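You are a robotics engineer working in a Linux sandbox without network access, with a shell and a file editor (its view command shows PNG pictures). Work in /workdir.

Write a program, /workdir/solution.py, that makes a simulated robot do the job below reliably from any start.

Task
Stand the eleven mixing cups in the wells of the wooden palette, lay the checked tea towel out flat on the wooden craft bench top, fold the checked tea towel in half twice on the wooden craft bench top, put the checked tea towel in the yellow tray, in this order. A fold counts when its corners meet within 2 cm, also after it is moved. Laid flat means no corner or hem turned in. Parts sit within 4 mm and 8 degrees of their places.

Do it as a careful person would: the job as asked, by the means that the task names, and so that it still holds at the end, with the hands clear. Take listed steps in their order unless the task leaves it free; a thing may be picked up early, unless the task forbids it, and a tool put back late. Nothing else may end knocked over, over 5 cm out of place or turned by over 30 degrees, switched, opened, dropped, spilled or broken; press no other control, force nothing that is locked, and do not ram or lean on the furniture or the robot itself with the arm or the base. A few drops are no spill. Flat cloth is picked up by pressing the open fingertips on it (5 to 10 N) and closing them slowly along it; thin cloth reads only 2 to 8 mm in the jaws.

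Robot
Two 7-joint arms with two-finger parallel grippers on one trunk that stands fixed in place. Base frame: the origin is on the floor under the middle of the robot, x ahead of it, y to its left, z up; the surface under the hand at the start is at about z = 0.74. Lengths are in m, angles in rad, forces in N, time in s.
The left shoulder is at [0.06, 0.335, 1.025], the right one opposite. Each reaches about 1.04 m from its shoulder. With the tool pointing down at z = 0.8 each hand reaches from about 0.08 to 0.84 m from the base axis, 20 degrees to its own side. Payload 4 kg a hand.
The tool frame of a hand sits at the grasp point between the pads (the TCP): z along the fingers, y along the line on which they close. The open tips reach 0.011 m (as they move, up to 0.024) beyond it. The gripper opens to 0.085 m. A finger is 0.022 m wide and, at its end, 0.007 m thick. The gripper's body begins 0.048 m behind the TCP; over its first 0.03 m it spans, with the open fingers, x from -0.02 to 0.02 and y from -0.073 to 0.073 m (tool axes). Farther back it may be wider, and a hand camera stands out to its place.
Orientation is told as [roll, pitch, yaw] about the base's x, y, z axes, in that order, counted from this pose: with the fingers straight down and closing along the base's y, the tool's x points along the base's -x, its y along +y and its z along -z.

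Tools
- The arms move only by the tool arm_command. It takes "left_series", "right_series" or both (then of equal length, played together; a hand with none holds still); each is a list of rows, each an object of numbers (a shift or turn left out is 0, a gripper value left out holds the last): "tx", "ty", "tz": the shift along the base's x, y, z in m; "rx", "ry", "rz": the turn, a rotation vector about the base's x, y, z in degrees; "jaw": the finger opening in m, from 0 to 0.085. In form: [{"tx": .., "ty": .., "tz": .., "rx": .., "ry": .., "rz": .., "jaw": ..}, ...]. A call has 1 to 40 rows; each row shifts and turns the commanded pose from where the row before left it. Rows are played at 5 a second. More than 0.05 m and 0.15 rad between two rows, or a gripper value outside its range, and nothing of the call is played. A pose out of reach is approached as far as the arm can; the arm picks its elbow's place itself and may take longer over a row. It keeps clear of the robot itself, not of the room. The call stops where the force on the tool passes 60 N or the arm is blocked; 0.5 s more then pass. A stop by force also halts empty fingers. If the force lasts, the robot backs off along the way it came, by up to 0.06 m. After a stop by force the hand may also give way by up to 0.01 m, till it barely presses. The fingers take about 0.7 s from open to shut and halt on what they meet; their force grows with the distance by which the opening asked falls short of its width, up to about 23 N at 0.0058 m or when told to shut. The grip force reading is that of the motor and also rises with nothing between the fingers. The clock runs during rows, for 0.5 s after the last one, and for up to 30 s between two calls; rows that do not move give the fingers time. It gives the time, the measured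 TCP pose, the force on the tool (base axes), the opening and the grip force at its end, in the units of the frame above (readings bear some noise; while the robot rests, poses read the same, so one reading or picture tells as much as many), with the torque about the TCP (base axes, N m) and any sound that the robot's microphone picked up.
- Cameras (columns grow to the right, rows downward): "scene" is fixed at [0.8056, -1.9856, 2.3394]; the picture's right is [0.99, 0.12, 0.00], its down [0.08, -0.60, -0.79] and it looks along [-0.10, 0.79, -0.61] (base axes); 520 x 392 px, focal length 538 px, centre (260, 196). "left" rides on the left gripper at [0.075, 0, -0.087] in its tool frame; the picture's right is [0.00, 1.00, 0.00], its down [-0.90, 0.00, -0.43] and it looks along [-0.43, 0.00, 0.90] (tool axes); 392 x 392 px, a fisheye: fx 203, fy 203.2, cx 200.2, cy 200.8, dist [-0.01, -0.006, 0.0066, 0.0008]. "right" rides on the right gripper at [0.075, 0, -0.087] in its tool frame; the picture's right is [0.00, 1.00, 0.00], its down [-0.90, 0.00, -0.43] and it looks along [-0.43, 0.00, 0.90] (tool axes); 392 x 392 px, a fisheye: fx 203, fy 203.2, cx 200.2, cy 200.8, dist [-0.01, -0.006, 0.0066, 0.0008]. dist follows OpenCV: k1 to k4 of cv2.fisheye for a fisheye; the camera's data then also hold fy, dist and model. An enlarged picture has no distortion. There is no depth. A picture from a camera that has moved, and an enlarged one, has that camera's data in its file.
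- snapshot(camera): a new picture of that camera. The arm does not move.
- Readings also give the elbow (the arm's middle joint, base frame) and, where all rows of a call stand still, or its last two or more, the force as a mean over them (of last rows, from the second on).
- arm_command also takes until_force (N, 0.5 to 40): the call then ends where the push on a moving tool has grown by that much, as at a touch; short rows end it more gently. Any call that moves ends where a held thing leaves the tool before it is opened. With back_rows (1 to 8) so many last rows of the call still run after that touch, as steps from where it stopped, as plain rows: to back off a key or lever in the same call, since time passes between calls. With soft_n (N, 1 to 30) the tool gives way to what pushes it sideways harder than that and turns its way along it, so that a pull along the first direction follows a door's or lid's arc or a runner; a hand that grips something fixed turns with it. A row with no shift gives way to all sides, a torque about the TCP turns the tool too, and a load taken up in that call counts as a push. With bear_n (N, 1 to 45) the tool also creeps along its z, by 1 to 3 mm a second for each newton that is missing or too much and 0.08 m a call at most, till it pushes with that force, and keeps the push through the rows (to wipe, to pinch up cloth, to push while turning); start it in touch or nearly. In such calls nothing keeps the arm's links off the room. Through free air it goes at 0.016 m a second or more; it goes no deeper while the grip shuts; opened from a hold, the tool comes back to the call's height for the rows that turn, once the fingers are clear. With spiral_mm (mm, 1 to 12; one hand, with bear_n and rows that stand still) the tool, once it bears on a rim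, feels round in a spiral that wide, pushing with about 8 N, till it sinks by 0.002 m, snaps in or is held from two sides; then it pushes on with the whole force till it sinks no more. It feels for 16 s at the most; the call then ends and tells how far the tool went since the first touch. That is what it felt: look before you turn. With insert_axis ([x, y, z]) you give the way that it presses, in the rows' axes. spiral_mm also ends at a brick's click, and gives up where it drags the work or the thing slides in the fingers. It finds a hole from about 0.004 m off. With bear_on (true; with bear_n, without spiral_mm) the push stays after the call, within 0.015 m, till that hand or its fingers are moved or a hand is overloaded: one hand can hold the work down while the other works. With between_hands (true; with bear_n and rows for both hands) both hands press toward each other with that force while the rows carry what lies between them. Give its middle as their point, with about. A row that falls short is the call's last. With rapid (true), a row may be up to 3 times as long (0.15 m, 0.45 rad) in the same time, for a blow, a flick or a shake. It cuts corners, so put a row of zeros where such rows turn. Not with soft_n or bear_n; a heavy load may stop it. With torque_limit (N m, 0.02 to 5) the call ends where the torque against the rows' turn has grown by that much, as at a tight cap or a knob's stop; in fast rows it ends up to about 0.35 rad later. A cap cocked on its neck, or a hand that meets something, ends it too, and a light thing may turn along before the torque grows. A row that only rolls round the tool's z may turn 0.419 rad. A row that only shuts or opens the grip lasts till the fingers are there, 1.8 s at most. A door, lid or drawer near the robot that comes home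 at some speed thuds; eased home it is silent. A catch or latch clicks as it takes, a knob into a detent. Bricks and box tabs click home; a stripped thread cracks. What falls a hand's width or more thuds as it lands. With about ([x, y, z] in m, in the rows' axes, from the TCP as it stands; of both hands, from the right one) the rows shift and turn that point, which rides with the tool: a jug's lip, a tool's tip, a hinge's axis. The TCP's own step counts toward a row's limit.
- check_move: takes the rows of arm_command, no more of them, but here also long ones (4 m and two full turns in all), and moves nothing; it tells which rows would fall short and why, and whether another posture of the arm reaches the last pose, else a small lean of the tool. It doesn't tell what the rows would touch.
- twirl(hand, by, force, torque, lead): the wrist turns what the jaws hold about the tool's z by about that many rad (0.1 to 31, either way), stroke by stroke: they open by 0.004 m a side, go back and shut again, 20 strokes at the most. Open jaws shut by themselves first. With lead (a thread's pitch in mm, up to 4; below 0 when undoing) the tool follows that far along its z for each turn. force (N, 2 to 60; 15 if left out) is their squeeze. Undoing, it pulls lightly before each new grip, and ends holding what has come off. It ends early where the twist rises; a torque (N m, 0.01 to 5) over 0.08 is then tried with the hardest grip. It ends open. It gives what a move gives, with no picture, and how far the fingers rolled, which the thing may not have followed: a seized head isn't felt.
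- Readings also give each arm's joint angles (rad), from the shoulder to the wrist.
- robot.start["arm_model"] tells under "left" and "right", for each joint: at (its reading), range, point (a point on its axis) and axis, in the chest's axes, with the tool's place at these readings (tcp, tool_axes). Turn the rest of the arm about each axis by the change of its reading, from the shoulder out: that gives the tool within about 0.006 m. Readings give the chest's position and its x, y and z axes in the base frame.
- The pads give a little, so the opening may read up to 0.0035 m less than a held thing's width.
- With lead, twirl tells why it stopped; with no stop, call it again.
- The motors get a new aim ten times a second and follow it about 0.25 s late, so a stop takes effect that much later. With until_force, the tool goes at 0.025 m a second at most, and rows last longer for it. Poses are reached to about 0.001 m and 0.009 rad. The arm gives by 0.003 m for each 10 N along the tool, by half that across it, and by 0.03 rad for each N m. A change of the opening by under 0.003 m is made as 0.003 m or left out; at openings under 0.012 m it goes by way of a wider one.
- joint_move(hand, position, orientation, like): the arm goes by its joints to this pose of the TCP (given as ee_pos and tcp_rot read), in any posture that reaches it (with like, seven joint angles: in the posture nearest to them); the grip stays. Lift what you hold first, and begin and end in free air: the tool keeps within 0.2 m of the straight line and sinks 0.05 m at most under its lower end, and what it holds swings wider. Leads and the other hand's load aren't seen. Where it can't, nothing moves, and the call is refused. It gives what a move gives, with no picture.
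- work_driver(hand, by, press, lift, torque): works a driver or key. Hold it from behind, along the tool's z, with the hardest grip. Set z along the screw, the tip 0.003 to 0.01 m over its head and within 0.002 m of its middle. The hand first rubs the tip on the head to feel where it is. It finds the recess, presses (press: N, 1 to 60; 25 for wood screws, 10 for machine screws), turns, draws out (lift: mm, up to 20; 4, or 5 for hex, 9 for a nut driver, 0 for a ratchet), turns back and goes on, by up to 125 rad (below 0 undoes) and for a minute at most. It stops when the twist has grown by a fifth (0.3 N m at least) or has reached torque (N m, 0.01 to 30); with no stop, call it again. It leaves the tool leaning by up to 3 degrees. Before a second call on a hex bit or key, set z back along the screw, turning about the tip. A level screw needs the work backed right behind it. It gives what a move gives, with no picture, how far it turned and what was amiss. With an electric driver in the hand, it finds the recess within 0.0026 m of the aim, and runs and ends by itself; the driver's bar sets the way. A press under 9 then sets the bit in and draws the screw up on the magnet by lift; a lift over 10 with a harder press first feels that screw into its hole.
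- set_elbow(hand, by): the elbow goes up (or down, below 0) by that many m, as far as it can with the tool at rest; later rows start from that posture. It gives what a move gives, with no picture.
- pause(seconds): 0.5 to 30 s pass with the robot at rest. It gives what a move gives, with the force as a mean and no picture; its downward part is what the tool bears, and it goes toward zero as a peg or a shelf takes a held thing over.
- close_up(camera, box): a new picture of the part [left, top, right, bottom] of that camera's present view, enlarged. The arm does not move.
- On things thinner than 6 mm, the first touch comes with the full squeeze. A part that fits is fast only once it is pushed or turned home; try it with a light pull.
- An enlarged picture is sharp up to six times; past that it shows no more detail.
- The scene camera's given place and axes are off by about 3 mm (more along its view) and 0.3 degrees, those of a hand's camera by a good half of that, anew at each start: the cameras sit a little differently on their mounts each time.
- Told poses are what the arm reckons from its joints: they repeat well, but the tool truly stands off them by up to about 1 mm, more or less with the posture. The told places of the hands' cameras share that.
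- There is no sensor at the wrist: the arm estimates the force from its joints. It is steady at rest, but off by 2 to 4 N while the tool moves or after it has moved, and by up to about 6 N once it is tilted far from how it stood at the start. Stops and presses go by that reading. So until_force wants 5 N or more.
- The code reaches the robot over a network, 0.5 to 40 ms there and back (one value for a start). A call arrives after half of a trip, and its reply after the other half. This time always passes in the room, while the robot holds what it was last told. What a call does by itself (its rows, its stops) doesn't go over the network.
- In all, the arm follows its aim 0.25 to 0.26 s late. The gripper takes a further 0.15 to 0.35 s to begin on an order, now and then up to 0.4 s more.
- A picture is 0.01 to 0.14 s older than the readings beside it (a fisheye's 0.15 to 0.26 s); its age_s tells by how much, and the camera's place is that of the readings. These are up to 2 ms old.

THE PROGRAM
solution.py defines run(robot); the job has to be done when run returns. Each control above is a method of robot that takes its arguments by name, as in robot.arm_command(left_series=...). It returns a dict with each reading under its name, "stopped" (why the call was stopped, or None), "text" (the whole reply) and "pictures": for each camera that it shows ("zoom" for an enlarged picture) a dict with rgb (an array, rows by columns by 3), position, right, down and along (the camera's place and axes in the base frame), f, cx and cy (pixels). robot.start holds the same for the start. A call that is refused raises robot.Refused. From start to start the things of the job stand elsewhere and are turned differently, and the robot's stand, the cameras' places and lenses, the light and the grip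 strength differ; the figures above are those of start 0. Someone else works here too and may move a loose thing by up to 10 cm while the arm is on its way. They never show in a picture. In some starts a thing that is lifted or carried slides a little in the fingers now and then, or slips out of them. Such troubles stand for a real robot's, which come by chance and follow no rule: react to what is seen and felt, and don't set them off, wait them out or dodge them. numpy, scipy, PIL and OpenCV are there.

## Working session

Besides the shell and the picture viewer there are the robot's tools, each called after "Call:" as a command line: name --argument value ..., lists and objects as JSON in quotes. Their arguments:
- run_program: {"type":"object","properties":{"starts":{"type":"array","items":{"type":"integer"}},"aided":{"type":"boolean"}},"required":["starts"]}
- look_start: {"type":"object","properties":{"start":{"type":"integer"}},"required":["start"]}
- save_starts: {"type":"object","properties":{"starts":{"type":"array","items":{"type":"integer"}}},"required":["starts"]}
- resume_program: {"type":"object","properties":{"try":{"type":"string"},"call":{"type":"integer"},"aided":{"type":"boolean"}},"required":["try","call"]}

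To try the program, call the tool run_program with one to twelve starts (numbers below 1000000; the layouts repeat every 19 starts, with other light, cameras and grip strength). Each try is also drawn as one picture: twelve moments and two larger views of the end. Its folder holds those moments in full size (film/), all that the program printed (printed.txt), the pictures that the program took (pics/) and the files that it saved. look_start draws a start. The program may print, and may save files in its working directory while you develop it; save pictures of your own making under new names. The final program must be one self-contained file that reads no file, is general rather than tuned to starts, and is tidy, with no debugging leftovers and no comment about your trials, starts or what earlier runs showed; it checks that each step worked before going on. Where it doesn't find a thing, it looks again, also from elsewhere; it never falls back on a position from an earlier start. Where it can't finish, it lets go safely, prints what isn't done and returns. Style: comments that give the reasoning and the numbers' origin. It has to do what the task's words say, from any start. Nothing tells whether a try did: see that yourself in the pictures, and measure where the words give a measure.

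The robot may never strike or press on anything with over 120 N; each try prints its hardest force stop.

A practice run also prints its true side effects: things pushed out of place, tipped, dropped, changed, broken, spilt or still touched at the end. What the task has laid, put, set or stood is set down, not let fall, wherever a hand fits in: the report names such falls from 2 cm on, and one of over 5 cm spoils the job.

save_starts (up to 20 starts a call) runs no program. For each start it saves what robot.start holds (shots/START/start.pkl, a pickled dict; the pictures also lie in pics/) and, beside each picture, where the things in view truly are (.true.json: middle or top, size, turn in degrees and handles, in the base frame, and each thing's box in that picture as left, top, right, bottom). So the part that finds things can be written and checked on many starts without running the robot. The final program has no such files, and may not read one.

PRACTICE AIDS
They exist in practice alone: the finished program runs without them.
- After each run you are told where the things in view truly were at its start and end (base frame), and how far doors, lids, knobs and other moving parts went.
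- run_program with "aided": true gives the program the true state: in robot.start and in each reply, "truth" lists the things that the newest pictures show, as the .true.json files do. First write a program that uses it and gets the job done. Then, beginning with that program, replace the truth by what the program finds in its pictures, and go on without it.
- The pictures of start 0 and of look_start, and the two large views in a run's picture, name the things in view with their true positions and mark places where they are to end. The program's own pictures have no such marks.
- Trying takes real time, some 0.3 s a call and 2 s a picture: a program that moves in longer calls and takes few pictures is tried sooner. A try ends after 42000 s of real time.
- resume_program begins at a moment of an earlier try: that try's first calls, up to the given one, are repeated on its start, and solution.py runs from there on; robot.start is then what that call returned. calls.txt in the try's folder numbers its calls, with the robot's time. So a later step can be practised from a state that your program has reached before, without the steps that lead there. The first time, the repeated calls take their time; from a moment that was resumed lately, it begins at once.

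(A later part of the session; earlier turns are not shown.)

View /workdir/view/m.jpg

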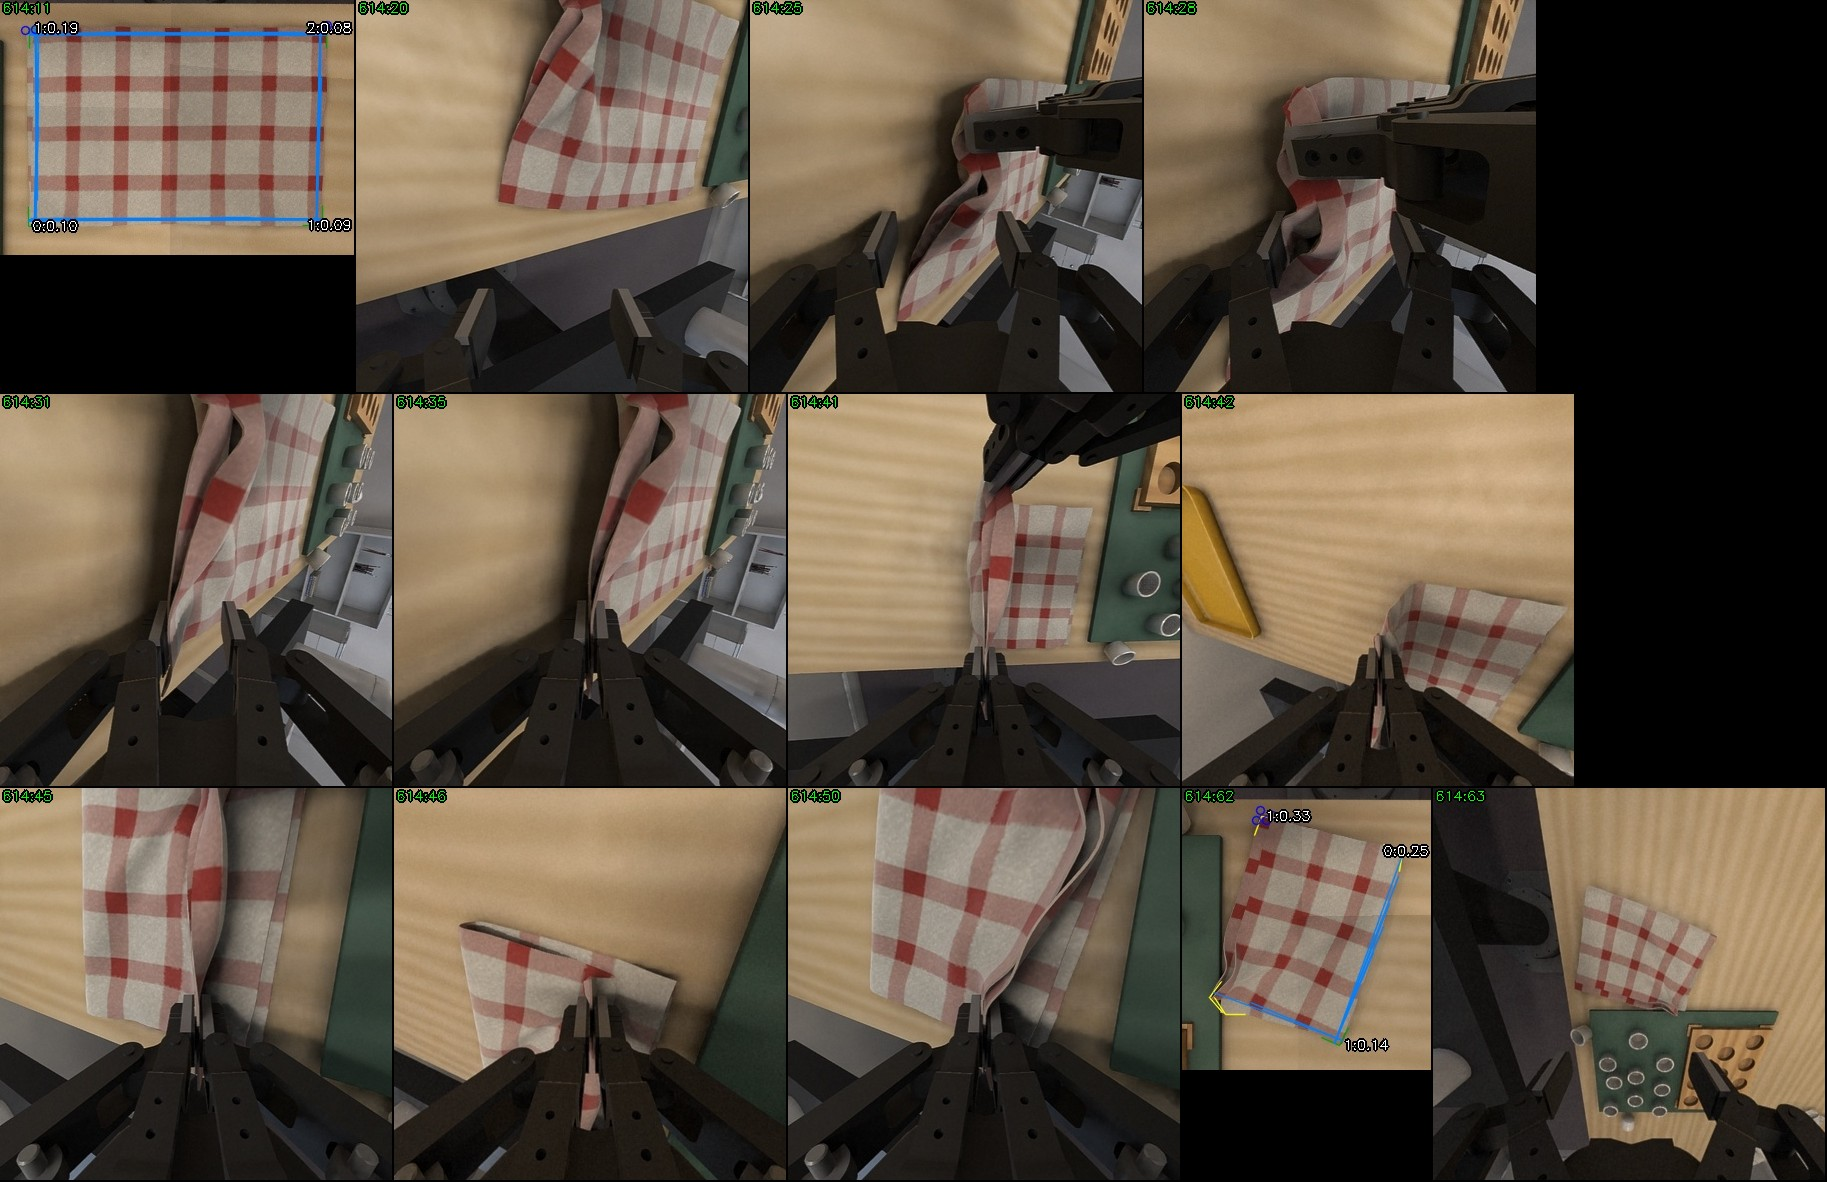

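```bash
cd /workdir; cat src/p8*.py src/p9*.py
```

```text
# ----------------------------------------------------------------------------------------
# Spreading and folding
# ----------------------------------------------------------------------------------------

SMOOTHING = 0.07  # rolls out a hem that is tucked under by half of that
FOLD_DRAG = 0.10  # how much further the hands go than the hanging halves are long
PACKET_SIZE = (TOWEL_LENGTH / 2, TOWEL_WIDTH / 2)
FLAT_MISFIT = 0.18  # at a corner; one with its very tip turned in has 0.28 or more
TIME_LIMIT = 2400   # s; the job takes about 850 s, and folding afresh 350 s more


def lies_flat(view, misfit):
    """Whether all of the towel shows, each corner has its pattern and each hem its full length."""
    if not view.is_open:
        return False
    points = np.array([corner.point for corner in view.outer_corners])
    sides = np.sort(np.linalg.norm(np.roll(points, -1, axis=0) - points, axis=1))
    short = np.max(np.repeat([TOWEL_WIDTH, TOWEL_LENGTH], 2) - sides)
    log('sides', view.share, sides, [round(corner.misfit, 2) for corner in view.outer_corners])  # DEV
    return short < misfit / 20 and max(corner.misfit for corner in view.outer_corners) < misfit


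def first_in_reach(hands, options):
    """The first set of grips that the hands can take."""
    return next(filter(hands.can_pinch, options), None)


def hem_grips(hem):
    """The ways to take a hem's ends with the arms uncrossed. For a hem that runs away from the
    robot, the arm on its side of the lane has the most room at the near end."""
    chord, middle = hem.ends[0].point - hem.ends[1].point, hem.ends[0].point + hem.ends[1].point
    order = 1 if chord[1] - 0.3 * np.sign(middle[1]) * chord[0] > 0 else -1
    # A short stretch ends before the corner, so that its second end needs no inset.
    insets = CORNER_INSET, np.clip(hem.length - CORNER_INSET - LEAST_SPAN, 0, CORNER_INSET)
    for step in (order, -order):
        grips = [Grip.on_corner(*hold) for hold in zip(HANDS, hem.ends[::step], insets[::step])]
        apart = grips[0].point - grips[1].point
        if apart[1] > -0.3 * hem.length and np.linalg.norm(apart) > LEAST_SPAN - 0.005:
            yield grips


def way_to_lay(grips):
    """The way that leaves the same side of the towel up, so that the held hem falls forward."""
    left, right = grips
    return 1 if cross(left.point - right.point, left.inward + right.inward) > 0 else -1


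def lay_by_hem(hands, hem, grips, over_edge=False):
    """Hung by one hem, the towel falls open, and it is then drawn on to the bench. All of it
    comes to lie flat but for the hem in the hands."""
    left, right = grips
    way = 1 if over_edge else way_to_lay(grips)
    span = max(np.linalg.norm(left.point - right.point) - 0.004, LEAST_SPAN)
    # Where the hands hold only a part of the hem, the rest needs room beyond its second end.
    rest_side = np.sign((hem.ends[1].point - hem.ends[0].point) @ (left.point - right.point))
    hands.track = hands.lane.place(TOWEL_WIDTH)[1] - rest_side * hem.flat * (TOWEL_LENGTH - hem.length) / 3
    log('== by hem', round(span,3), way, [(g.opening, g.flap) for g in grips])  # DEV
    hands.pinch(grips)
    if left.flap and right.flap:
        hands.hang(way, span)
    else:  # a crumpled end may hide any length of hem
        span = hands.stretch(way)
    depth = TOWEL_WIDTH if span > TOWEL_WIDTH - 0.02 else TOWEL_LENGTH
    if over_edge:
        hands.draw_over_edge(span, depth)
    beyond = depth / 2 + SMOOTHING - max(left.flap, right.flap)
    hands.lay(way, span, depth, hands.lane.place(depth)[0] + way * beyond)


def lay_afresh(hands, view, misses, mendings):
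    """Lay the towel by its best hem within reach, or after a miss by the next best; returns
    whether there is one. If it lay flat but for a corner, it goes over the bench's edge. A
    picture does not tell to which side a tip is turned in, so the sides take turns."""
    options = [(hem, grips) for hem in view.hems[misses % 3:] for grips in hem_grips(hem)]
    if view.is_open:
        options.sort(key=lambda option: (not view.is_whole(option[0]),
                                         way_to_lay(option[1]) != (-1) ** mendings))
    for hem, grips in options:
        if hands.can_pinch(grips):
            lay_by_hem(hands, hem, grips, view.is_open and view.is_whole(hem))
            return True
    return False


def smooth(hands, view, flat):
    """Slide a nearly flat towel by the hem that lies best, so that the opposite one trails and
    rolls out; unlike a pinch, this leaves no crease. Returns whether it could be done."""
    if view.share < 0.62:
        return False
    for hem in view.hems:
        if not hem.flat or abs(hem.ends[0].hems[0][1]) < 0.9:
            continue
        breadth, depth = (TOWEL_LENGTH, TOWEL_WIDTH)[::1 if hem.length > 6.2 * CHECK else -1]
        along, across = hem.ends[0].hems
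        square = np.array([[0, np.sign(along[1])], [np.sign(across[0]), 0]])
        goal = hands.lane.place(depth) - np.array([breadth, depth]) / 2 @ square
        if hem.length < breadth - 0.01:  # it must be laid again, which is easiest where it is
            goal[1] = hem.ends[0].point[1]
        pull = (hem.ends[0].point - goal) @ square[1]
        if flat and pull < 0:
            continue
        if not flat:
            goal -= max(SMOOTHING - 0.01 - pull, 0) * square[1]
        along = unit(hem.ends[1].point - hem.ends[0].point)
        turn = np.transpose([along, unit(across - across @ along * along)]) @ square
        grips = first_in_reach(hands, (
            [replace(grip, travel=goal + (grip.point - hem.ends[0].point) @ turn - grip.point)
             for grip in grips] for grips in hem_grips(hem)))
        if grips and goal[0] > hands.lane.edge_x:
            log('== smooth', round(hem.length/CHECK,1), goal - hem.ends[0].point)  # DEV
            shifts = np.array([grip.travel for grip in grips])
            hands.slide(grips, shifts / 2 - 0.025 * square[0], shifts)
            return True
    return False


def take_heap(hands, view, misses):
    """By the tip that most likely is a corner, or after a miss by the next best."""
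    def merit(tip):
        jut = tip.point - view.centre
        trailed = 0 if untouched else -jut @ hands.drawn
        return 0.3 * tip.real - 0.15 * tip.misfit + np.linalg.norm(jut) + trailed

    log('== unravel', misses)  # DEV
    # The heap as it was found hides its corners up to 6 cm in from its tips. A narrow pinch
    # takes only the top layer, so that the rest can fall open, but it may miss.
    untouched = hands.drawn is None
    opening = PLEAT_OPENING + 0.015 * (misses % 2)
    if not untouched and not misses: opening = dev_choice('tipw')  # DEV
    options = [[Grip.on_tip(hand, tip, unit(view.centre - tip.point), 0.09 if untouched else 0.05, opening)]
               for tip in sorted(view.corners, key=merit, reverse=True)
               for hand in (HANDS if tip.point[1] > view.centre[1] else HANDS[::-1])]
    grips = first_in_reach(hands, options[misses % 6 // 2 * 2:] + options)
    if not grips:
        raise Trouble("no tip of the towel is within reach")
    hands.rest(OTHER[grips[0].hand])
    hands.pinch(grips)


def unravel(hands):
    """Make the towel in one hand show a hem. Its lowest point is a corner, and stretched
    between the hand and that corner it drops two more corners, with their hems. If it hangs
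    too short for two hands, it is put down, to be taken by that corner next."""
    (first,) = hands.held
    start, end = hands.trail(first)
    try:
        tips = hands.look((start + end) / 2, 0.33).corners
    except OutOfSight:
        tips = []
    tips.sort(key=lambda tip: tip.point @ unit(end - start) - 0.05 * tip.real)
    options = [Grip.on_tip(OTHER[first], tip, tip.inward, 0.055 - 0.01 * tip.real) for tip in tips[:2]]
    grips = first_in_reach(hands, ([grip] for grip in options if np.linalg.norm(
        at_height(grip.point, BENCH_Z) - hands.tip(first)) > LEAST_SPAN))
    if grips:
        hands.pinch(grips)
        hands.track = hands.lane.middle[1]
        hands.lay(1, hands.stretch(1), TOWEL_WIDTH, hands.lane.middle[0] + 0.13)
    else:
        log('== short', len(tips))  # DEV
        hands.rest(OTHER[first])
        hands.put_down(first)


def recover(hands):
    """After a failed step, free the hands. Returns whether the towel had to be put down."""
    for hand in sorted(hands.held, key=hands.arms.opening):
        if hands.arms.opening(hand) < 0.0005 or len(hands.held) == 2 or hands.tip(hand)[2] < BENCH_Z + 0.05:
            hands.let_go([hand])
    hanging = list(hands.held)
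    for hand in hanging:
        hands.rest(OTHER[hand])
        hands.put_down(hand)
    for hand in filter(hands.arms.is_flipped, HANDS):
        log('FLIPPED', hand)  # DEV
        hands.arms.go_home(hand)
    return bool(hanging)


def spread(hands):
    """Get the towel flat and into its place, and return the view of it."""
    misses = slides = mendings = 0
    pressed = False
    while hands.arms.time < TIME_LIMIT and misses < 12:
        try:
            if recover(hands):
                misses = 0
            view = hands.look()
            raised = [corner for corner in view.corners
                      if corner.real and view.shortfall(corner.point) > 0.0045]
            if view.is_open and raised and not pressed:
                pressed = True
                for corner in raised:
                    hands.press_tip(corner)
                continue
            # The very tip of a corner may keep a crease that no laying takes out.
            flat = lies_flat(view, FLAT_MISFIT + np.interp(mendings, [0, 5, 8], [0, 0.07, 0.2]))
            if flat:
                depth = sum(view.box.size) - view.box.leftward[1]
                if np.linalg.norm(view.centre - hands.lane.place(depth)) < 0.03 or slides > 2:
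                    return view
            else: dev_budget()  # DEV
            slides += 1
            if (flat or slides <= 1 + view.is_open) and smooth(hands, view, flat):
                continue
            slides, pressed = 0, False
            if not lay_afresh(hands, view, misses, mendings):
                take_heap(hands, view, misses)
                unravel(hands)
            misses, mendings = 0, mendings + view.is_open
        except Trouble as trouble:
            report(trouble)
            misses += 1
    raise Trouble("the towel does not lie flat")


def fold(hands, ends, opening, half, end, way, tilt):
    """Lift the towel by its centre line, so that its halves hang against each other, and lay
    them down together, with the hands going along a way to `end`. No hem is touched, and the
    pinched ridge becomes the fold. Returns where the towel then lies, and how far it was turned."""
    line, hanging = np.mean(ends, axis=0), half - 0.4 * opening
    start = end - (hanging + FOLD_DRAG) * way
    lifting = [(line + (0.15 + 0.85 * share) * (start - line), hanging + 0.035, share * tilt, share)
               for share in np.linspace(0, 1, 5)]
    # The way sets out shallow, so that the hems are brushed backwards as they touch and do not buckle.
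    laying = [(point, height, tilt) for point, height in (
        (start + 0.02 * way, hanging + 0.006), (start + 0.08 * way, hanging - 0.025),
        (end - 0.05 * way, 0.03), (end - 0.03 * way, 0.018), (end, 0.018))]
    ridge = hands.plan_ridge(ends, opening, way, lifting + laying)
    hands.pinch(ridge.grips)
    for h in HANDS * (half < 0.16): hand_shot(hands.arms, h, 'pleat', (120, 130, 280, 290))  # DEV
    hands.carry(ridge, lifting)
    scene_shot(hands.arms, at_height(start, BENCH_Z + half / 2), 0.18); hand_shot(hands.arms, 'right', 'held', (70, 60, 330, 320))  # DEV
    hands.carry(ridge, laying)
    hand_shot(hands.arms, 'right', 'laid', (70, 60, 330, 320))  # DEV
    hands.leave(ridge)
    return end - (hanging - half / 2) * way, ridge.turn


def fold_once(hands, sheet):
    """Across its length, so that the strip is wide enough for two hands again. It comes to lie
    from left to right, close before the robot, where both arms reach all of it."""
    lane = hands.lane
    ends = np.array([sheet.find((TOWEL_LENGTH / 2, across)) for across in (0.04, TOWEL_WIDTH - 0.04)])
    end = np.array([max(lane.edge_x + 0.02, 0.35) + TOWEL_LENGTH / 2 - 0.012,
                    max(lane.right_y + 0.035 + TOWEL_WIDTH / 2, -0.04)])
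    log('== fold 1', round(sheet.view.box.angle), (1000 * (ends - sheet.view.box.centre) @ sheet.axes[0]).round())  # DEV
    middle, turn = fold(hands, ends, PLEAT_OPENING, TOWEL_LENGTH / 2, end, direction(0), 20)
    # The half that hung behind lies on top. Counted from its other end, a hem's pattern is reversed.
    senses = [np.sign(direction(bearing(axis) + turn).sum()) for axis in sheet.axes]
    strip = replace(sheet, stripes=sheet.stripes * senses, size=sheet.size / (2, 1))
    return strip.seen_in(hands.look(middle, 0.35, CLOTH_Z + LAYER))


def fold_again(hands, strip):
    """Towards the tray. It takes a wide pinch to get hold of the lower layer too."""
    ends = np.array([strip.find((along, TOWEL_WIDTH / 2)) for along in (0.03, TOWEL_LENGTH / 2 - 0.035)])
    end = np.array([ends[:, 0].mean(), max(hands.lane.right_y + 0.235, -0.08)])
    log('== fold 2', (1000 * (ends - strip.view.box.centre) @ strip.axes.T).round().tolist())  # DEV
    middle, _ = fold(hands, ends, 0.072, TOWEL_WIDTH / 2, end, direction(90), 25)
    packet = replace(strip, size=strip.size / (1, 2))
    return packet.seen_in(hands.look(middle, 0.3, CLOTH_Z + 3 * LAYER))


def put_in_tray(hands, view):
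    """Take the folded towel by its last fold and draw it low over the rim of the tray, which
    stands next to it: if it hung, its inner layers could slide out. That fold is a loop 2 cm
    high, and tilted fingers get under it and over it, where a pinch would shift the layers."""
    way, extent = view.box.leftward
    edge, tilt, opening = view.box.centre + extent / 2 * way, 35, 0.03
    log('== carry')  # DEV
    cosine, sine = direction(tilt)

    def wedge(depth, width, height=0.0):
        """The station with the upper fingertips this far in from the edge, the lower ones on the bench."""
        return edge - (depth - width / 2 * cosine) * way, height + (FINGER_THICKNESS + width / 2) * sine, tilt

    depth = dev_choice('depth3')
    taking = [wedge(0.012, opening, 0.06), wedge(0.012, opening),
              *(wedge(depth, share * opening) for share in (1.0, 0.65, 0.3))]
    end = hands.lane.tray.centre + (PACKET_SIZE[1] / 2 - 0.02) * way
    # Upright hands slacken the upper layers, which then ride on the lowest one.
    drawing = [(taking[-1][0], 0.016, 0), (edge, 0.05, 0), (end - 0.08 * way, 0.05, -5),
               (end - 0.02 * way, 0.03, -15), (end, 0.019, -15)]
    ends = edge + (PACKET_SIZE[0] / 2 - 0.033) * np.outer([1, -1], direction(bearing(way) - 90))
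    ridge = hands.plan_ridge(ends, opening, way, taking + drawing)
    hands.clamp(ridge, taking)
    hands.carry(ridge, drawing[:3]); hand_shot(hands.arms, 'left', 'over', (70, 100, 330, 360)); drawing = drawing[3:]  # DEV
    hands.carry(ridge, drawing)
    hands.leave(ridge)
# ----------------------------------------------------------------------------------------
# The job
# ----------------------------------------------------------------------------------------

STEPS = STAND, SPREAD, FOLD, PUT_AWAY = ("stand the cups in the wells", "lay the towel out flat",
                                         "fold the towel twice", "put the towel in the tray")
LANE_WIDTH = TOWEL_LENGTH + 0.12  # at first there may be as little as 0.26 m
CORNER_GAP = 0.0175  # the 2 cm allowed, less the error of measuring it


class TowelJob:
    """The tray is slid aside to make room for the flat towel, and put back afterwards."""

    def __init__(self, eyes, board, edge_x, done):
        self.eyes, self.done = eyes, done
        eyes.arms.move({"right": resting_pose("right", 90)}, rapid=True)
        tray, _ = find_tray(eyes)
        self.lane = Lane(edge_x, board.corners[:, 1].max(), tray)
        self.hands = ClothHands(eyes, self.lane)
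        self.tray_home = tray
        spare = max(self.lane.right_y + LANE_WIDTH + TRAY_SIZE[1] / 2 - tray.centre[1], 0)
        self.tray_aside = Rectangle(tray.centre + [0, spare], 0.0, TRAY_SIZE)

    def may_start_afresh(self):
        return self.eyes.arms.time < TIME_LIMIT - 500

    def move_tray(self, goal):
        recover(self.hands)
        self.hands.rest("right")
        tray, _ = find_tray(self.eyes, self.lane.tray.centre)
        self.lane.tray = slide_tray(self.eyes, tray, goal)

    def check_folds(self, packet):
        """A fold that is amiss cannot be mended. Only if there is no time to spread the towel
        afresh is it put away as it is."""
        self.done.discard(FOLD)
        log('RESULT est', round(1000 * packet.corner_gap(), 1))  # DEV
        if packet.fills_its_size() and packet.corner_gap() < CORNER_GAP:
            self.done.add(FOLD)
        elif self.may_start_afresh():
            raise Trouble("the corners of the folded towel do not meet")

    def check_in_tray(self, packet):
        tray = self.lane.tray
        packet = packet.seen_in(self.hands.look(tray.centre, 0.3, TRAY_FLOOR_Z + 4 * LAYER))
        log('in tray by', tray.outside(packet.view.edge).max())  # DEV
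        self.check_folds(packet)
        if tray.outside(packet.view.edge).max() > 0:
            raise Trouble("the towel is not all in the tray")

    def put_away(self, packet):
        view = packet.view
        beside = [view.box.centre[0], view.edge[:, 1].max() + 0.09 + TRAY_SIZE[1] / 2]
        self.move_tray(Rectangle(np.array(beside), 0.0, TRAY_SIZE))
        for _ in range(3):
            view = self.hands.look(view.centre, 0.3, CLOTH_Z + 3 * LAYER)
            self.check_folds(packet.seen_in(view))
            try:
                put_in_tray(self.hands, view)
                break
            except Slipped as trouble:
                report(trouble)
                recover(self.hands)
        self.check_in_tray(packet)
        self.move_tray(self.tray_home)
        self.check_in_tray(packet)
        self.done.add(PUT_AWAY)

    def attempt(self):
        self.done -= {SPREAD, FOLD}
        self.move_tray(self.tray_aside)
        view = spread(self.hands)
        log('FLAT')  # DEV
        if lies_flat(view, FLAT_MISFIT + 0.07):
            self.done.add(SPREAD)
        strip = fold_once(self.hands, TopLayer.of_flat(view))
        if not strip.fills_its_size():
            raise Trouble("the corners of the first fold do not meet")
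        packet = fold_again(self.hands, strip)
        self.check_folds(packet)
        self.put_away(packet)

    def do(self):
        for _ in range(10):
            try:
                self.attempt()
                return
            except Trouble as trouble:
                if not self.may_start_afresh():
                    print(f"Leaving the towel, because {trouble}.")
                    break
                report(trouble)
        self.done.discard(FOLD)
        self.move_tray(self.tray_home)


def withdraw(arms):
    """Set down whatever a hand may still hold, let go and clear the bench."""
    for hand in HANDS:
        try:
            if arms.opening(hand) > 0.0005 and arms.readings[f"{hand}_gripper_force"] > 5:
                height = arms.aim[hand][2] - BENCH_Z - tip_length(0.0)
                arms.shift([hand], z=0.01 - height, until_force=8)
                arms.set_jaws([hand], arms.opening(hand) + 0.012)
            arms.shift([hand], z=max(BENCH_Z + 0.2 - arms.aim[hand][2], 0.0))
        except Trouble as trouble:
            print(f"The {hand} hand stays where it is, because {trouble}.")


def run(robot):
    eyes = Eyes(Arms(robot))
    done = set()
    try:
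        for hand in reversed(HANDS):
            eyes.arms.go_home(hand)
            eyes.balance(hand)
        eyes.arms.move({"left": resting_pose("left")}, rapid=True)
        cups = CupJob(eyes)
        cups.do()
        dev_cups_result(eyes, cups)  # DEV
        done.add(STAND)
        towel = TowelJob(eyes, cups.board, cups.edge_x, done)
        DEV['towel'] = towel  # DEV
        towel.do()
        towel.hands.rest("left")
        done.discard(STAND)
        cups.do()  # the swinging towel may have brushed one
        dev_cups_result(eyes, cups)  # DEV
        done.add(STAND)
    except Trouble as trouble:
        print(f"Stopping, because {trouble}.")
        log('STOP', trouble)  # DEV
        withdraw(eyes.arms)
    for step in STEPS:
        print(f"{'Done' if step in done else 'NOT done'}: {step}.")
```

```bash
cd /workdir && cat src/p1*.py; cat dev/m17.py; head -8 runs/064_start614/calls.txt | cut -c1-150; cat dev/e14.py | head -40
```

```text
# ----------------------------------------------------------------------------------------
# Arms
#
# A pose is [x, y, z, heading, lean about x, lean about y] of the TCP. With no lean the
# fingers point down, the camera sits towards the heading and the jaws close across it.
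# The heading is never wrapped, so a path cannot wind the wrist the wrong way round.
# ----------------------------------------------------------------------------------------

SHOULDER = {hand: np.array([0.06, 0.335 * SIDE[hand], 1.025]) for hand in HANDS}
UPPER_ARM, FOREARM, WRIST_TO_TCP = 0.421, 0.314, 0.310  # between the arm model's joints
WRIST_SPANS = 0.265, 0.722  # shoulder to wrist; the elbow's range allows 0.244 to 0.735
FINGER_WIDTH, FINGER_THICKNESS, JAW_MAX = 0.022, 0.007, 0.085
CAMERA_IN_TOOL = np.array([0.075, 0.0, -0.087])
ROW_KEYS = ("tx", "ty", "tz", "rx", "ry", "rz")
ROW_SHIFT, ROW_TURN, CALL_ROWS = 0.04, 8.3, 40  # inside arm_command's limits


def tip_length(opening):
    """How far the fingertips reach beyond the TCP: they swing on an arc, fitted to the
    data sheet's 0.024 m when shut and 0.011 m when open."""
    return 0.024 - 0.055 + np.sqrt(0.055 ** 2 - (opening / 2 - 0.007) ** 2)


SHUT_TIP = (0.0, 0.0, tip_length(0.0))


def tool_axes(pose):
    lean = Rotation.from_rotvec([pose[4], pose[5], 0.0], degrees=True)
    turn = Rotation.from_euler("z", pose[3], degrees=True)
    return (lean * turn).as_matrix() @ np.diag([1.0, -1.0, -1.0])


def tool_pose(point, heading, lean=0.0, towards=None, offset=(0.0, 0.0, 0.0)):
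    """The pose that puts `offset` (tool frame) at `point`, with the fingers swung by `lean`
    from straight down towards a bearing (by default the heading)."""
    x, y = lean * direction(heading if towards is None else towards)
    pose = np.array([0.0, 0.0, 0.0, heading, y, -x])
    pose[:3] = np.asarray(point, float) - tool_axes(pose) @ np.asarray(offset, float)
    return pose


def pose_of(position, axes, near_heading):
    """The pose that has these tool axes."""
    up = -axes[:, 2]
    lean = unit([-up[1], up[0], 0.0]) * np.arccos(np.clip(up[2], -1.0, 1.0))
    heading = bearing(Rotation.from_rotvec(-lean).apply(axes[:, 0]))
    return np.array([*position, wrap(heading, near_heading), *np.degrees(lean[:2])])


def shifted(pose, x=0.0, y=0.0, z=0.0):
    return pose + np.array([x, y, z, 0.0, 0.0, 0.0])


def azimuth(hand, point):
    """The heading at which the last joint is in the middle of its range."""
    return bearing(np.asarray(point)[:2] - SHOULDER[hand][:2])


def wrist_offset(hand, pose):
    return pose[:3] - WRIST_TO_TCP * tool_axes(pose)[:, 2] - SHOULDER[hand]


def elbow_offset(wrist):
    """Where the elbow is when it points upward; both as seen from the shoulder."""
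    span, along = np.linalg.norm(wrist), unit(wrist)
    cosine = min((UPPER_ARM ** 2 + span ** 2 - FOREARM ** 2) / (2 * UPPER_ARM * span), 1.0)
    return UPPER_ARM * (cosine * along + np.sqrt(1 - cosine ** 2) * unit(UP - along[2] * along))


def wrist_angles(hand, pose):
    """With the elbow up: how far the wrist is bent, and how far its last joint is turned."""
    wrist = wrist_offset(hand, pose)
    x, y, z = unit(wrist - elbow_offset(wrist)) @ tool_axes(pose)
    return bearing((z, np.hypot(x, y))), wrap(bearing((x, y)), pose[3] - azimuth(hand, pose))


def in_reach(hand, pose):
    """Whether elbow and wrist stay short of their ends; the wrist's is at 117 degrees."""
    span = np.linalg.norm(wrist_offset(hand, pose))
    return WRIST_SPANS[0] < span < WRIST_SPANS[1] and wrist_angles(hand, pose)[0] < 109


def clearance(poses):
    """The gap between the two arms, whose own guard lets the cameras touch. Each arm is a
    chain of balls of 0.045 m radius; the one for the camera reaches 0.095 m from the axis."""
    balls = []
    for hand, pose in poses.items():
        wrist = wrist_offset(hand, pose)
        palm, camera = pose[:3] + [[0.0, 0.0, -0.05], [0.05, 0.0, -0.1]] @ tool_axes(pose).T
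        joints = [palm, SHOULDER[hand] + wrist, SHOULDER[hand] + elbow_offset(wrist), SHOULDER[hand]]
        balls.append(np.vstack([camera, *(np.linspace(a, b, 12) for a, b in zip(joints, joints[1:]))]))
    return np.linalg.norm(balls[0][:, None] - balls[1], axis=-1).min() - 2 * 0.045


def drawn_in(hand, pose):
    """The nearest pose that the elbow's range allows: the straight way between two poses in
    reach may leave it."""
    wrist = wrist_offset(hand, pose)
    return shifted(pose, *(unit(wrist) * np.clip(np.linalg.norm(wrist), *WRIST_SPANS) - wrist))


def reaching_pose(hand, point, heading, offset):
    """A pose in free air, leaning away from the shoulder no more than the reach demands."""
    for lean in sorted(range(-40, 65, 5), key=abs):
        pose = tool_pose(point, heading, lean, azimuth(hand, point), offset)
        if in_reach(hand, pose):
            return pose
    raise Trouble(f"the {hand} hand cannot reach {np.round(point, 2)}")


class Arms:
    """Absolute moves on top of arm_command's relative rows."""

    def __init__(self, robot):
        self.robot = robot
        self.readings = robot.start
        self.aim = {}      # the commanded pose, which the robot does not tell
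        self.samples = {}  # how many readings that estimate rests on
        self.still = True
        if "t" not in self.readings: self.readings = robot.pause(seconds=0.5)  # DEV
        for hand in HANDS:
            self.resync(hand, 0.0)

    def call(self, control, **arguments):
        try:
            reply = getattr(self.robot, control)(**arguments)
        except self.robot.Refused as refusal:
            raise Trouble(f"{control} was refused: {refusal}") from refusal
        if "t" in reply:
            self.readings, self.still = reply, control == "pause"
        dev_call(control, arguments, reply)  # DEV
        return reply

    @property
    def time(self):
        return self.readings["t"]

    def opening(self, hand):
        return self.readings[f"{hand}_gripper_width"]

    def force(self, hand):
        return np.array(self.readings[f"{hand}_wrist_force"])

    def pose(self, hand, near_heading=None):
        """The measured pose."""
        told = Rotation.from_euler("xyz", self.readings[f"{hand}_tcp_rot"]).as_matrix()
        return pose_of(self.readings[f"{hand}_ee_pos"], told @ np.diag([-1.0, 1.0, -1.0]),
                       self.aim[hand][3] if near_heading is None else near_heading)

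    def resync(self, hand, near_heading=None):
        self.aim[hand] = self.pose(hand, near_heading)
        self.samples[hand] = 0

    def rows(self, paths, shift, turn):
        """Rows through the hands' waypoints, in step, and the pose that each row aims at."""
        aims = {hand: [self.aim[hand]] for hand in paths}
        for waypoints in zip(*(np.atleast_2d(path) for path in paths.values())):
            legs = [goal - aims[hand][-1] for hand, goal in zip(paths, waypoints)]
            need = max(max(np.linalg.norm(leg[:3]) / shift,
                           (abs(leg[3]) + np.linalg.norm(leg[4:])) / turn) for leg in legs)
            for hand, goal in zip(paths, waypoints):
                poses = np.linspace(aims[hand][-1], goal, int(need) + 2)[1:]
                aims[hand].extend(drawn_in(hand, pose) for pose in poses)
        rows = {hand: [] for hand in paths}
        for hand, poses in aims.items():
            for a, b in zip(poses, poses[1:]):
                swing = Rotation.from_matrix(tool_axes(b) @ tool_axes(a).T)
                values = [*(b - a)[:3], *swing.as_rotvec(degrees=True)]
                rows[hand].append(dict(zip(ROW_KEYS, map(float, values))))
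        return rows, aims

    def can_move(self, paths):
        rows, _ = self.rows(paths, 0.3, 45.0)
        reply = self.call("check_move", **{f"{hand}_series": rows[hand] for hand in paths})
        return not any("would fall short" in key for key in reply)

    def move(self, paths, jaw=(), step=ROW_SHIFT, rapid=False, **options):
        """Take each hand through its waypoints. Returns False if until_force ended the
        move, and raises Trouble if anything else kept a hand from arriving."""
        # Rapid rows turn no faster than others, since that would swing the elbow out.
        rows, aims = self.rows(paths, 2.5 * step if rapid else step, ROW_TURN)
        if rapid:
            options["rapid"] = True
            for hand in paths:
                self.raise_elbow(hand)
        for hand in paths:
            widths = jaw.get(hand, ()) if isinstance(jaw, dict) else jaw
            for row, width in zip(rows[hand], np.atleast_1d(widths)):
                row["jaw"] = float(width)
        for first in range(0, len(next(iter(rows.values()))), CALL_ROWS):
            part = {f"{hand}_series": rows[hand][first:first + CALL_ROWS] for hand in paths}
            reply = self.call("arm_command", **part, **options)
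            why = reply["stopped"] or next((f"{key}: {reply[key]}" for key in reply
                                            if "out of reach" in key), None)
            if why:
                for hand in paths:
                    passed = np.array(aims[hand][first:first + CALL_ROWS + 1])[:, 3]
                    self.resync(hand, (passed.min() + passed.max()) / 2)
                if "as much as was asked" in why:
                    return False
                raise (Slipped if "left the tool" in why else Trouble)(why)
        for hand in paths:
            if "bear_n" in options:  # the tool has crept off the path
                self.samples[hand] = 0
            # Readings scatter by 1 mm about the commanded pose, so they are averaged.
            goal = aims[hand][-1]
            self.samples[hand] = min(self.samples[hand] + 1, 6)
            self.aim[hand] = goal + (self.pose(hand, goal[3]) - goal) / self.samples[hand]
        return True

    def raise_elbow(self, hand):
        """The elbow drifts as the arm picks its own posture, and a wall may stand 0.2 m beside it."""
        upright = SHOULDER[hand] + elbow_offset(wrist_offset(hand, self.pose(hand)))
        if np.linalg.norm(self.readings[f"{hand}_elbow"] - upright) > 0.08:
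            log('  elbow', hand, self.readings[f"{hand}_elbow"] - upright)  # DEV
            self.call("set_elbow", hand=hand, by=0.1)

    def shift(self, hands, x=0.0, y=0.0, z=0.0, **options):
        return self.move({hand: shifted(self.aim[hand], x, y, z) for hand in hands}, **options)

    def set_jaws(self, hands, *widths, **options):
        """One standing row for each of the widths."""
        rows = [{"jaw": float(width)} for width in widths]
        reply = self.call("arm_command", **{f"{hand}_series": rows for hand in hands}, **options)
        if options or reply["stopped"]:
            for hand in hands:
                self.resync(hand)

    def settle(self):
        """Pictures are 0.25 s old, and that long before a move ends the hand is still under way."""
        if not self.still:
            self.call("pause", seconds=0.7)

    def is_flipped(self, hand):
        """Whether the wrist has bent through straight, which turns its range round."""
        return np.cos(self.readings[f"{hand}_joint angles"][4]) < -0.5

    def go_home(self, hand):
        """Into a known posture, elbow up and every rolling joint near the middle of its
        range: the arms may start with the wrist wound almost to either of its ends."""
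        self.call("joint_move", hand=hand, position=[0.42, 0.335 * SIDE[hand], 1.08],
                  orientation=[0.0, 0.0, np.pi], like=[0.0, 0.2, 0.0, 1.6, 0.0, 1.3, 0.0])
        self.resync(hand, 0.0)
# kinematic check of e17's poses, without vision
import sys; sys.argv=['x','614','none']
src=open('/workdir/dev/mock.py').read(); src=src[:src.index("    def render")]
exec(src)
r=Robot(); r.snapshot=lambda camera: dict(stopped=None,pictures={}); 
so.hand_shot=lambda *a,**k:None
arms=so.Arms(r)
for h in so.HANDS: arms.go_home(h)
class H: pass
hands=H(); hands.arms=arms; hands.rest=lambda h: arms.move({h:so.resting_pose(h,-90*so.SIDE[h])},rapid=True); hands.held={}
def look(spot,height,z): arms.move({'right':so.viewing_pose('right',spot,height,90),'left':so.resting_pose('left',-90)},rapid=True)
hands.look=look; job=H(); job.hands=hands
so.release=lambda h:None; so.box_of=lambda v:((0.372,0.567),((-0.168,0.127),(-0.166,0.127)))
def corners(arms,tag,*a): print('   ==',tag); return np.array([[.405,.132,0],[.405,.132,0],[.372,-.168,0],[.372,-.168,0]])
so.corners=corners
so.experiment(job)

print(open('log.txt').read())
1 7.6 s joint_move
2 8.8 s pause
3 8.9 s snapshot
4 17.2 s joint_move
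5 18.4 s pause
6 18.4 s snapshot
7 19.1 s arm_command
8 19.8 s arm_command
def book_pose(ridge, grip, tip, spin, tilt):
    """tilt: fingers towards the inside of the book"""
    side = SIDE[grip.hand]
    crest = direction(-side * (90 + spin))
    turn = Rotation.from_euler("z", ridge.turn - side * spin, degrees=True)
    roll = Rotation.from_rotvec(at_height(side * tilt * crest, 0), degrees=True)
    axes = (roll * turn).as_matrix() @ tool_axes(tool_pose(np.zeros(3), grip.heading, grip.lean))
    tip = np.asarray(tip) + [0, 0, BENCH_Z + FINGER_WIDTH / 2 * abs(axes[2, 0])]
    return pose_of(tip - axes @ SHUT_TIP, axes, grip.heading + ridge.turn - side * spin)
def book(ridge, x, y, z, gap, psi, spin, tilts):
    """x, y, z of the left (leading) tip"""
    tips = dict(left=(x, y, z), right=(x, y - gap * direction(psi)[0], z + gap * direction(psi)[1]))
    return {g.hand: book_pose(ridge, g, tips[g.hand], spin, t) for g, t in zip(ridge.grips, tilts)}
def series(ridge, stations):
    P = [book(ridge, *s) for s in stations]
    return {h: [p[h] for p in P] for h in HANDS}
def shots(arms, tag, p):
    arms.settle(); scene_shot(arms, np.array(p), 0.2)
    for h in HANDS: hand_shot(arms, h, tag, (20, 20, 372, 372))
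    log_towel(tag)
def fold1(hands, sheet, inset):
    lane = hands.lane
    ends = np.array([sheet.find((TOWEL_LENGTH / 2, across)) for across in (inset, TOWEL_WIDTH - inset)])
    end = np.array([max(lane.edge_x + 0.02, 0.35) + TOWEL_LENGTH / 2 - 0.012, max(lane.right_y + 0.035 + TOWEL_WIDTH / 2, -0.04)])
    way, tilt = direction(0), 20
    line, hanging = np.mean(ends, axis=0), TOWEL_LENGTH / 2 - 0.016
    start = end - (hanging + FOLD_DRAG) * way
    lifting = [(line + (0.15 + 0.85 * share) * (start - line), hanging + 0.035, share * tilt, share) for share in np.linspace(0, 1, 5)]
    laying = [(point, height, tilt) for point, height in ((start + 0.02 * way, hanging + 0.006), (start + 0.08 * way, hanging - 0.025),
        (end - 0.05 * way, 0.03), (end - 0.03 * way, 0.018), (end, 0.018))]
    ridge = hands.plan_ridge(ends, 0.04, way, lifting + laying)
    hands.pinch(ridge.grips); hands.carry(ridge, lifting); hands.carry(ridge, laying)
    log('RIDGE', ridge.turn, [(g.hand, g.point, g.heading, g.lean) for g in ridge.grips], end)
    return ridge, end
def close_book(hands, ridge, end, gap=None):
    arms = hands.arms; span = np.linalg.norm(ridge.grips[0].point - ridge.grips[1].point)
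    x, y0, H = 0.55, hands.lane.right_y + 0.09, 0.225
    hang = TOWEL_LENGTH / 2 - 0.016
    up = [(end[0] - 0.03, end[1] + span / 2, 0.1, span - 0.002, 0, 0, (0, 0)), (0.47, end[1] + span / 2, H, span - 0.002, 0, 0, (0, 0))]
    arms.move(series(ridge, up), step=0.02); shots(arms, 'hang', (0.47, end[1], 0.86))
```

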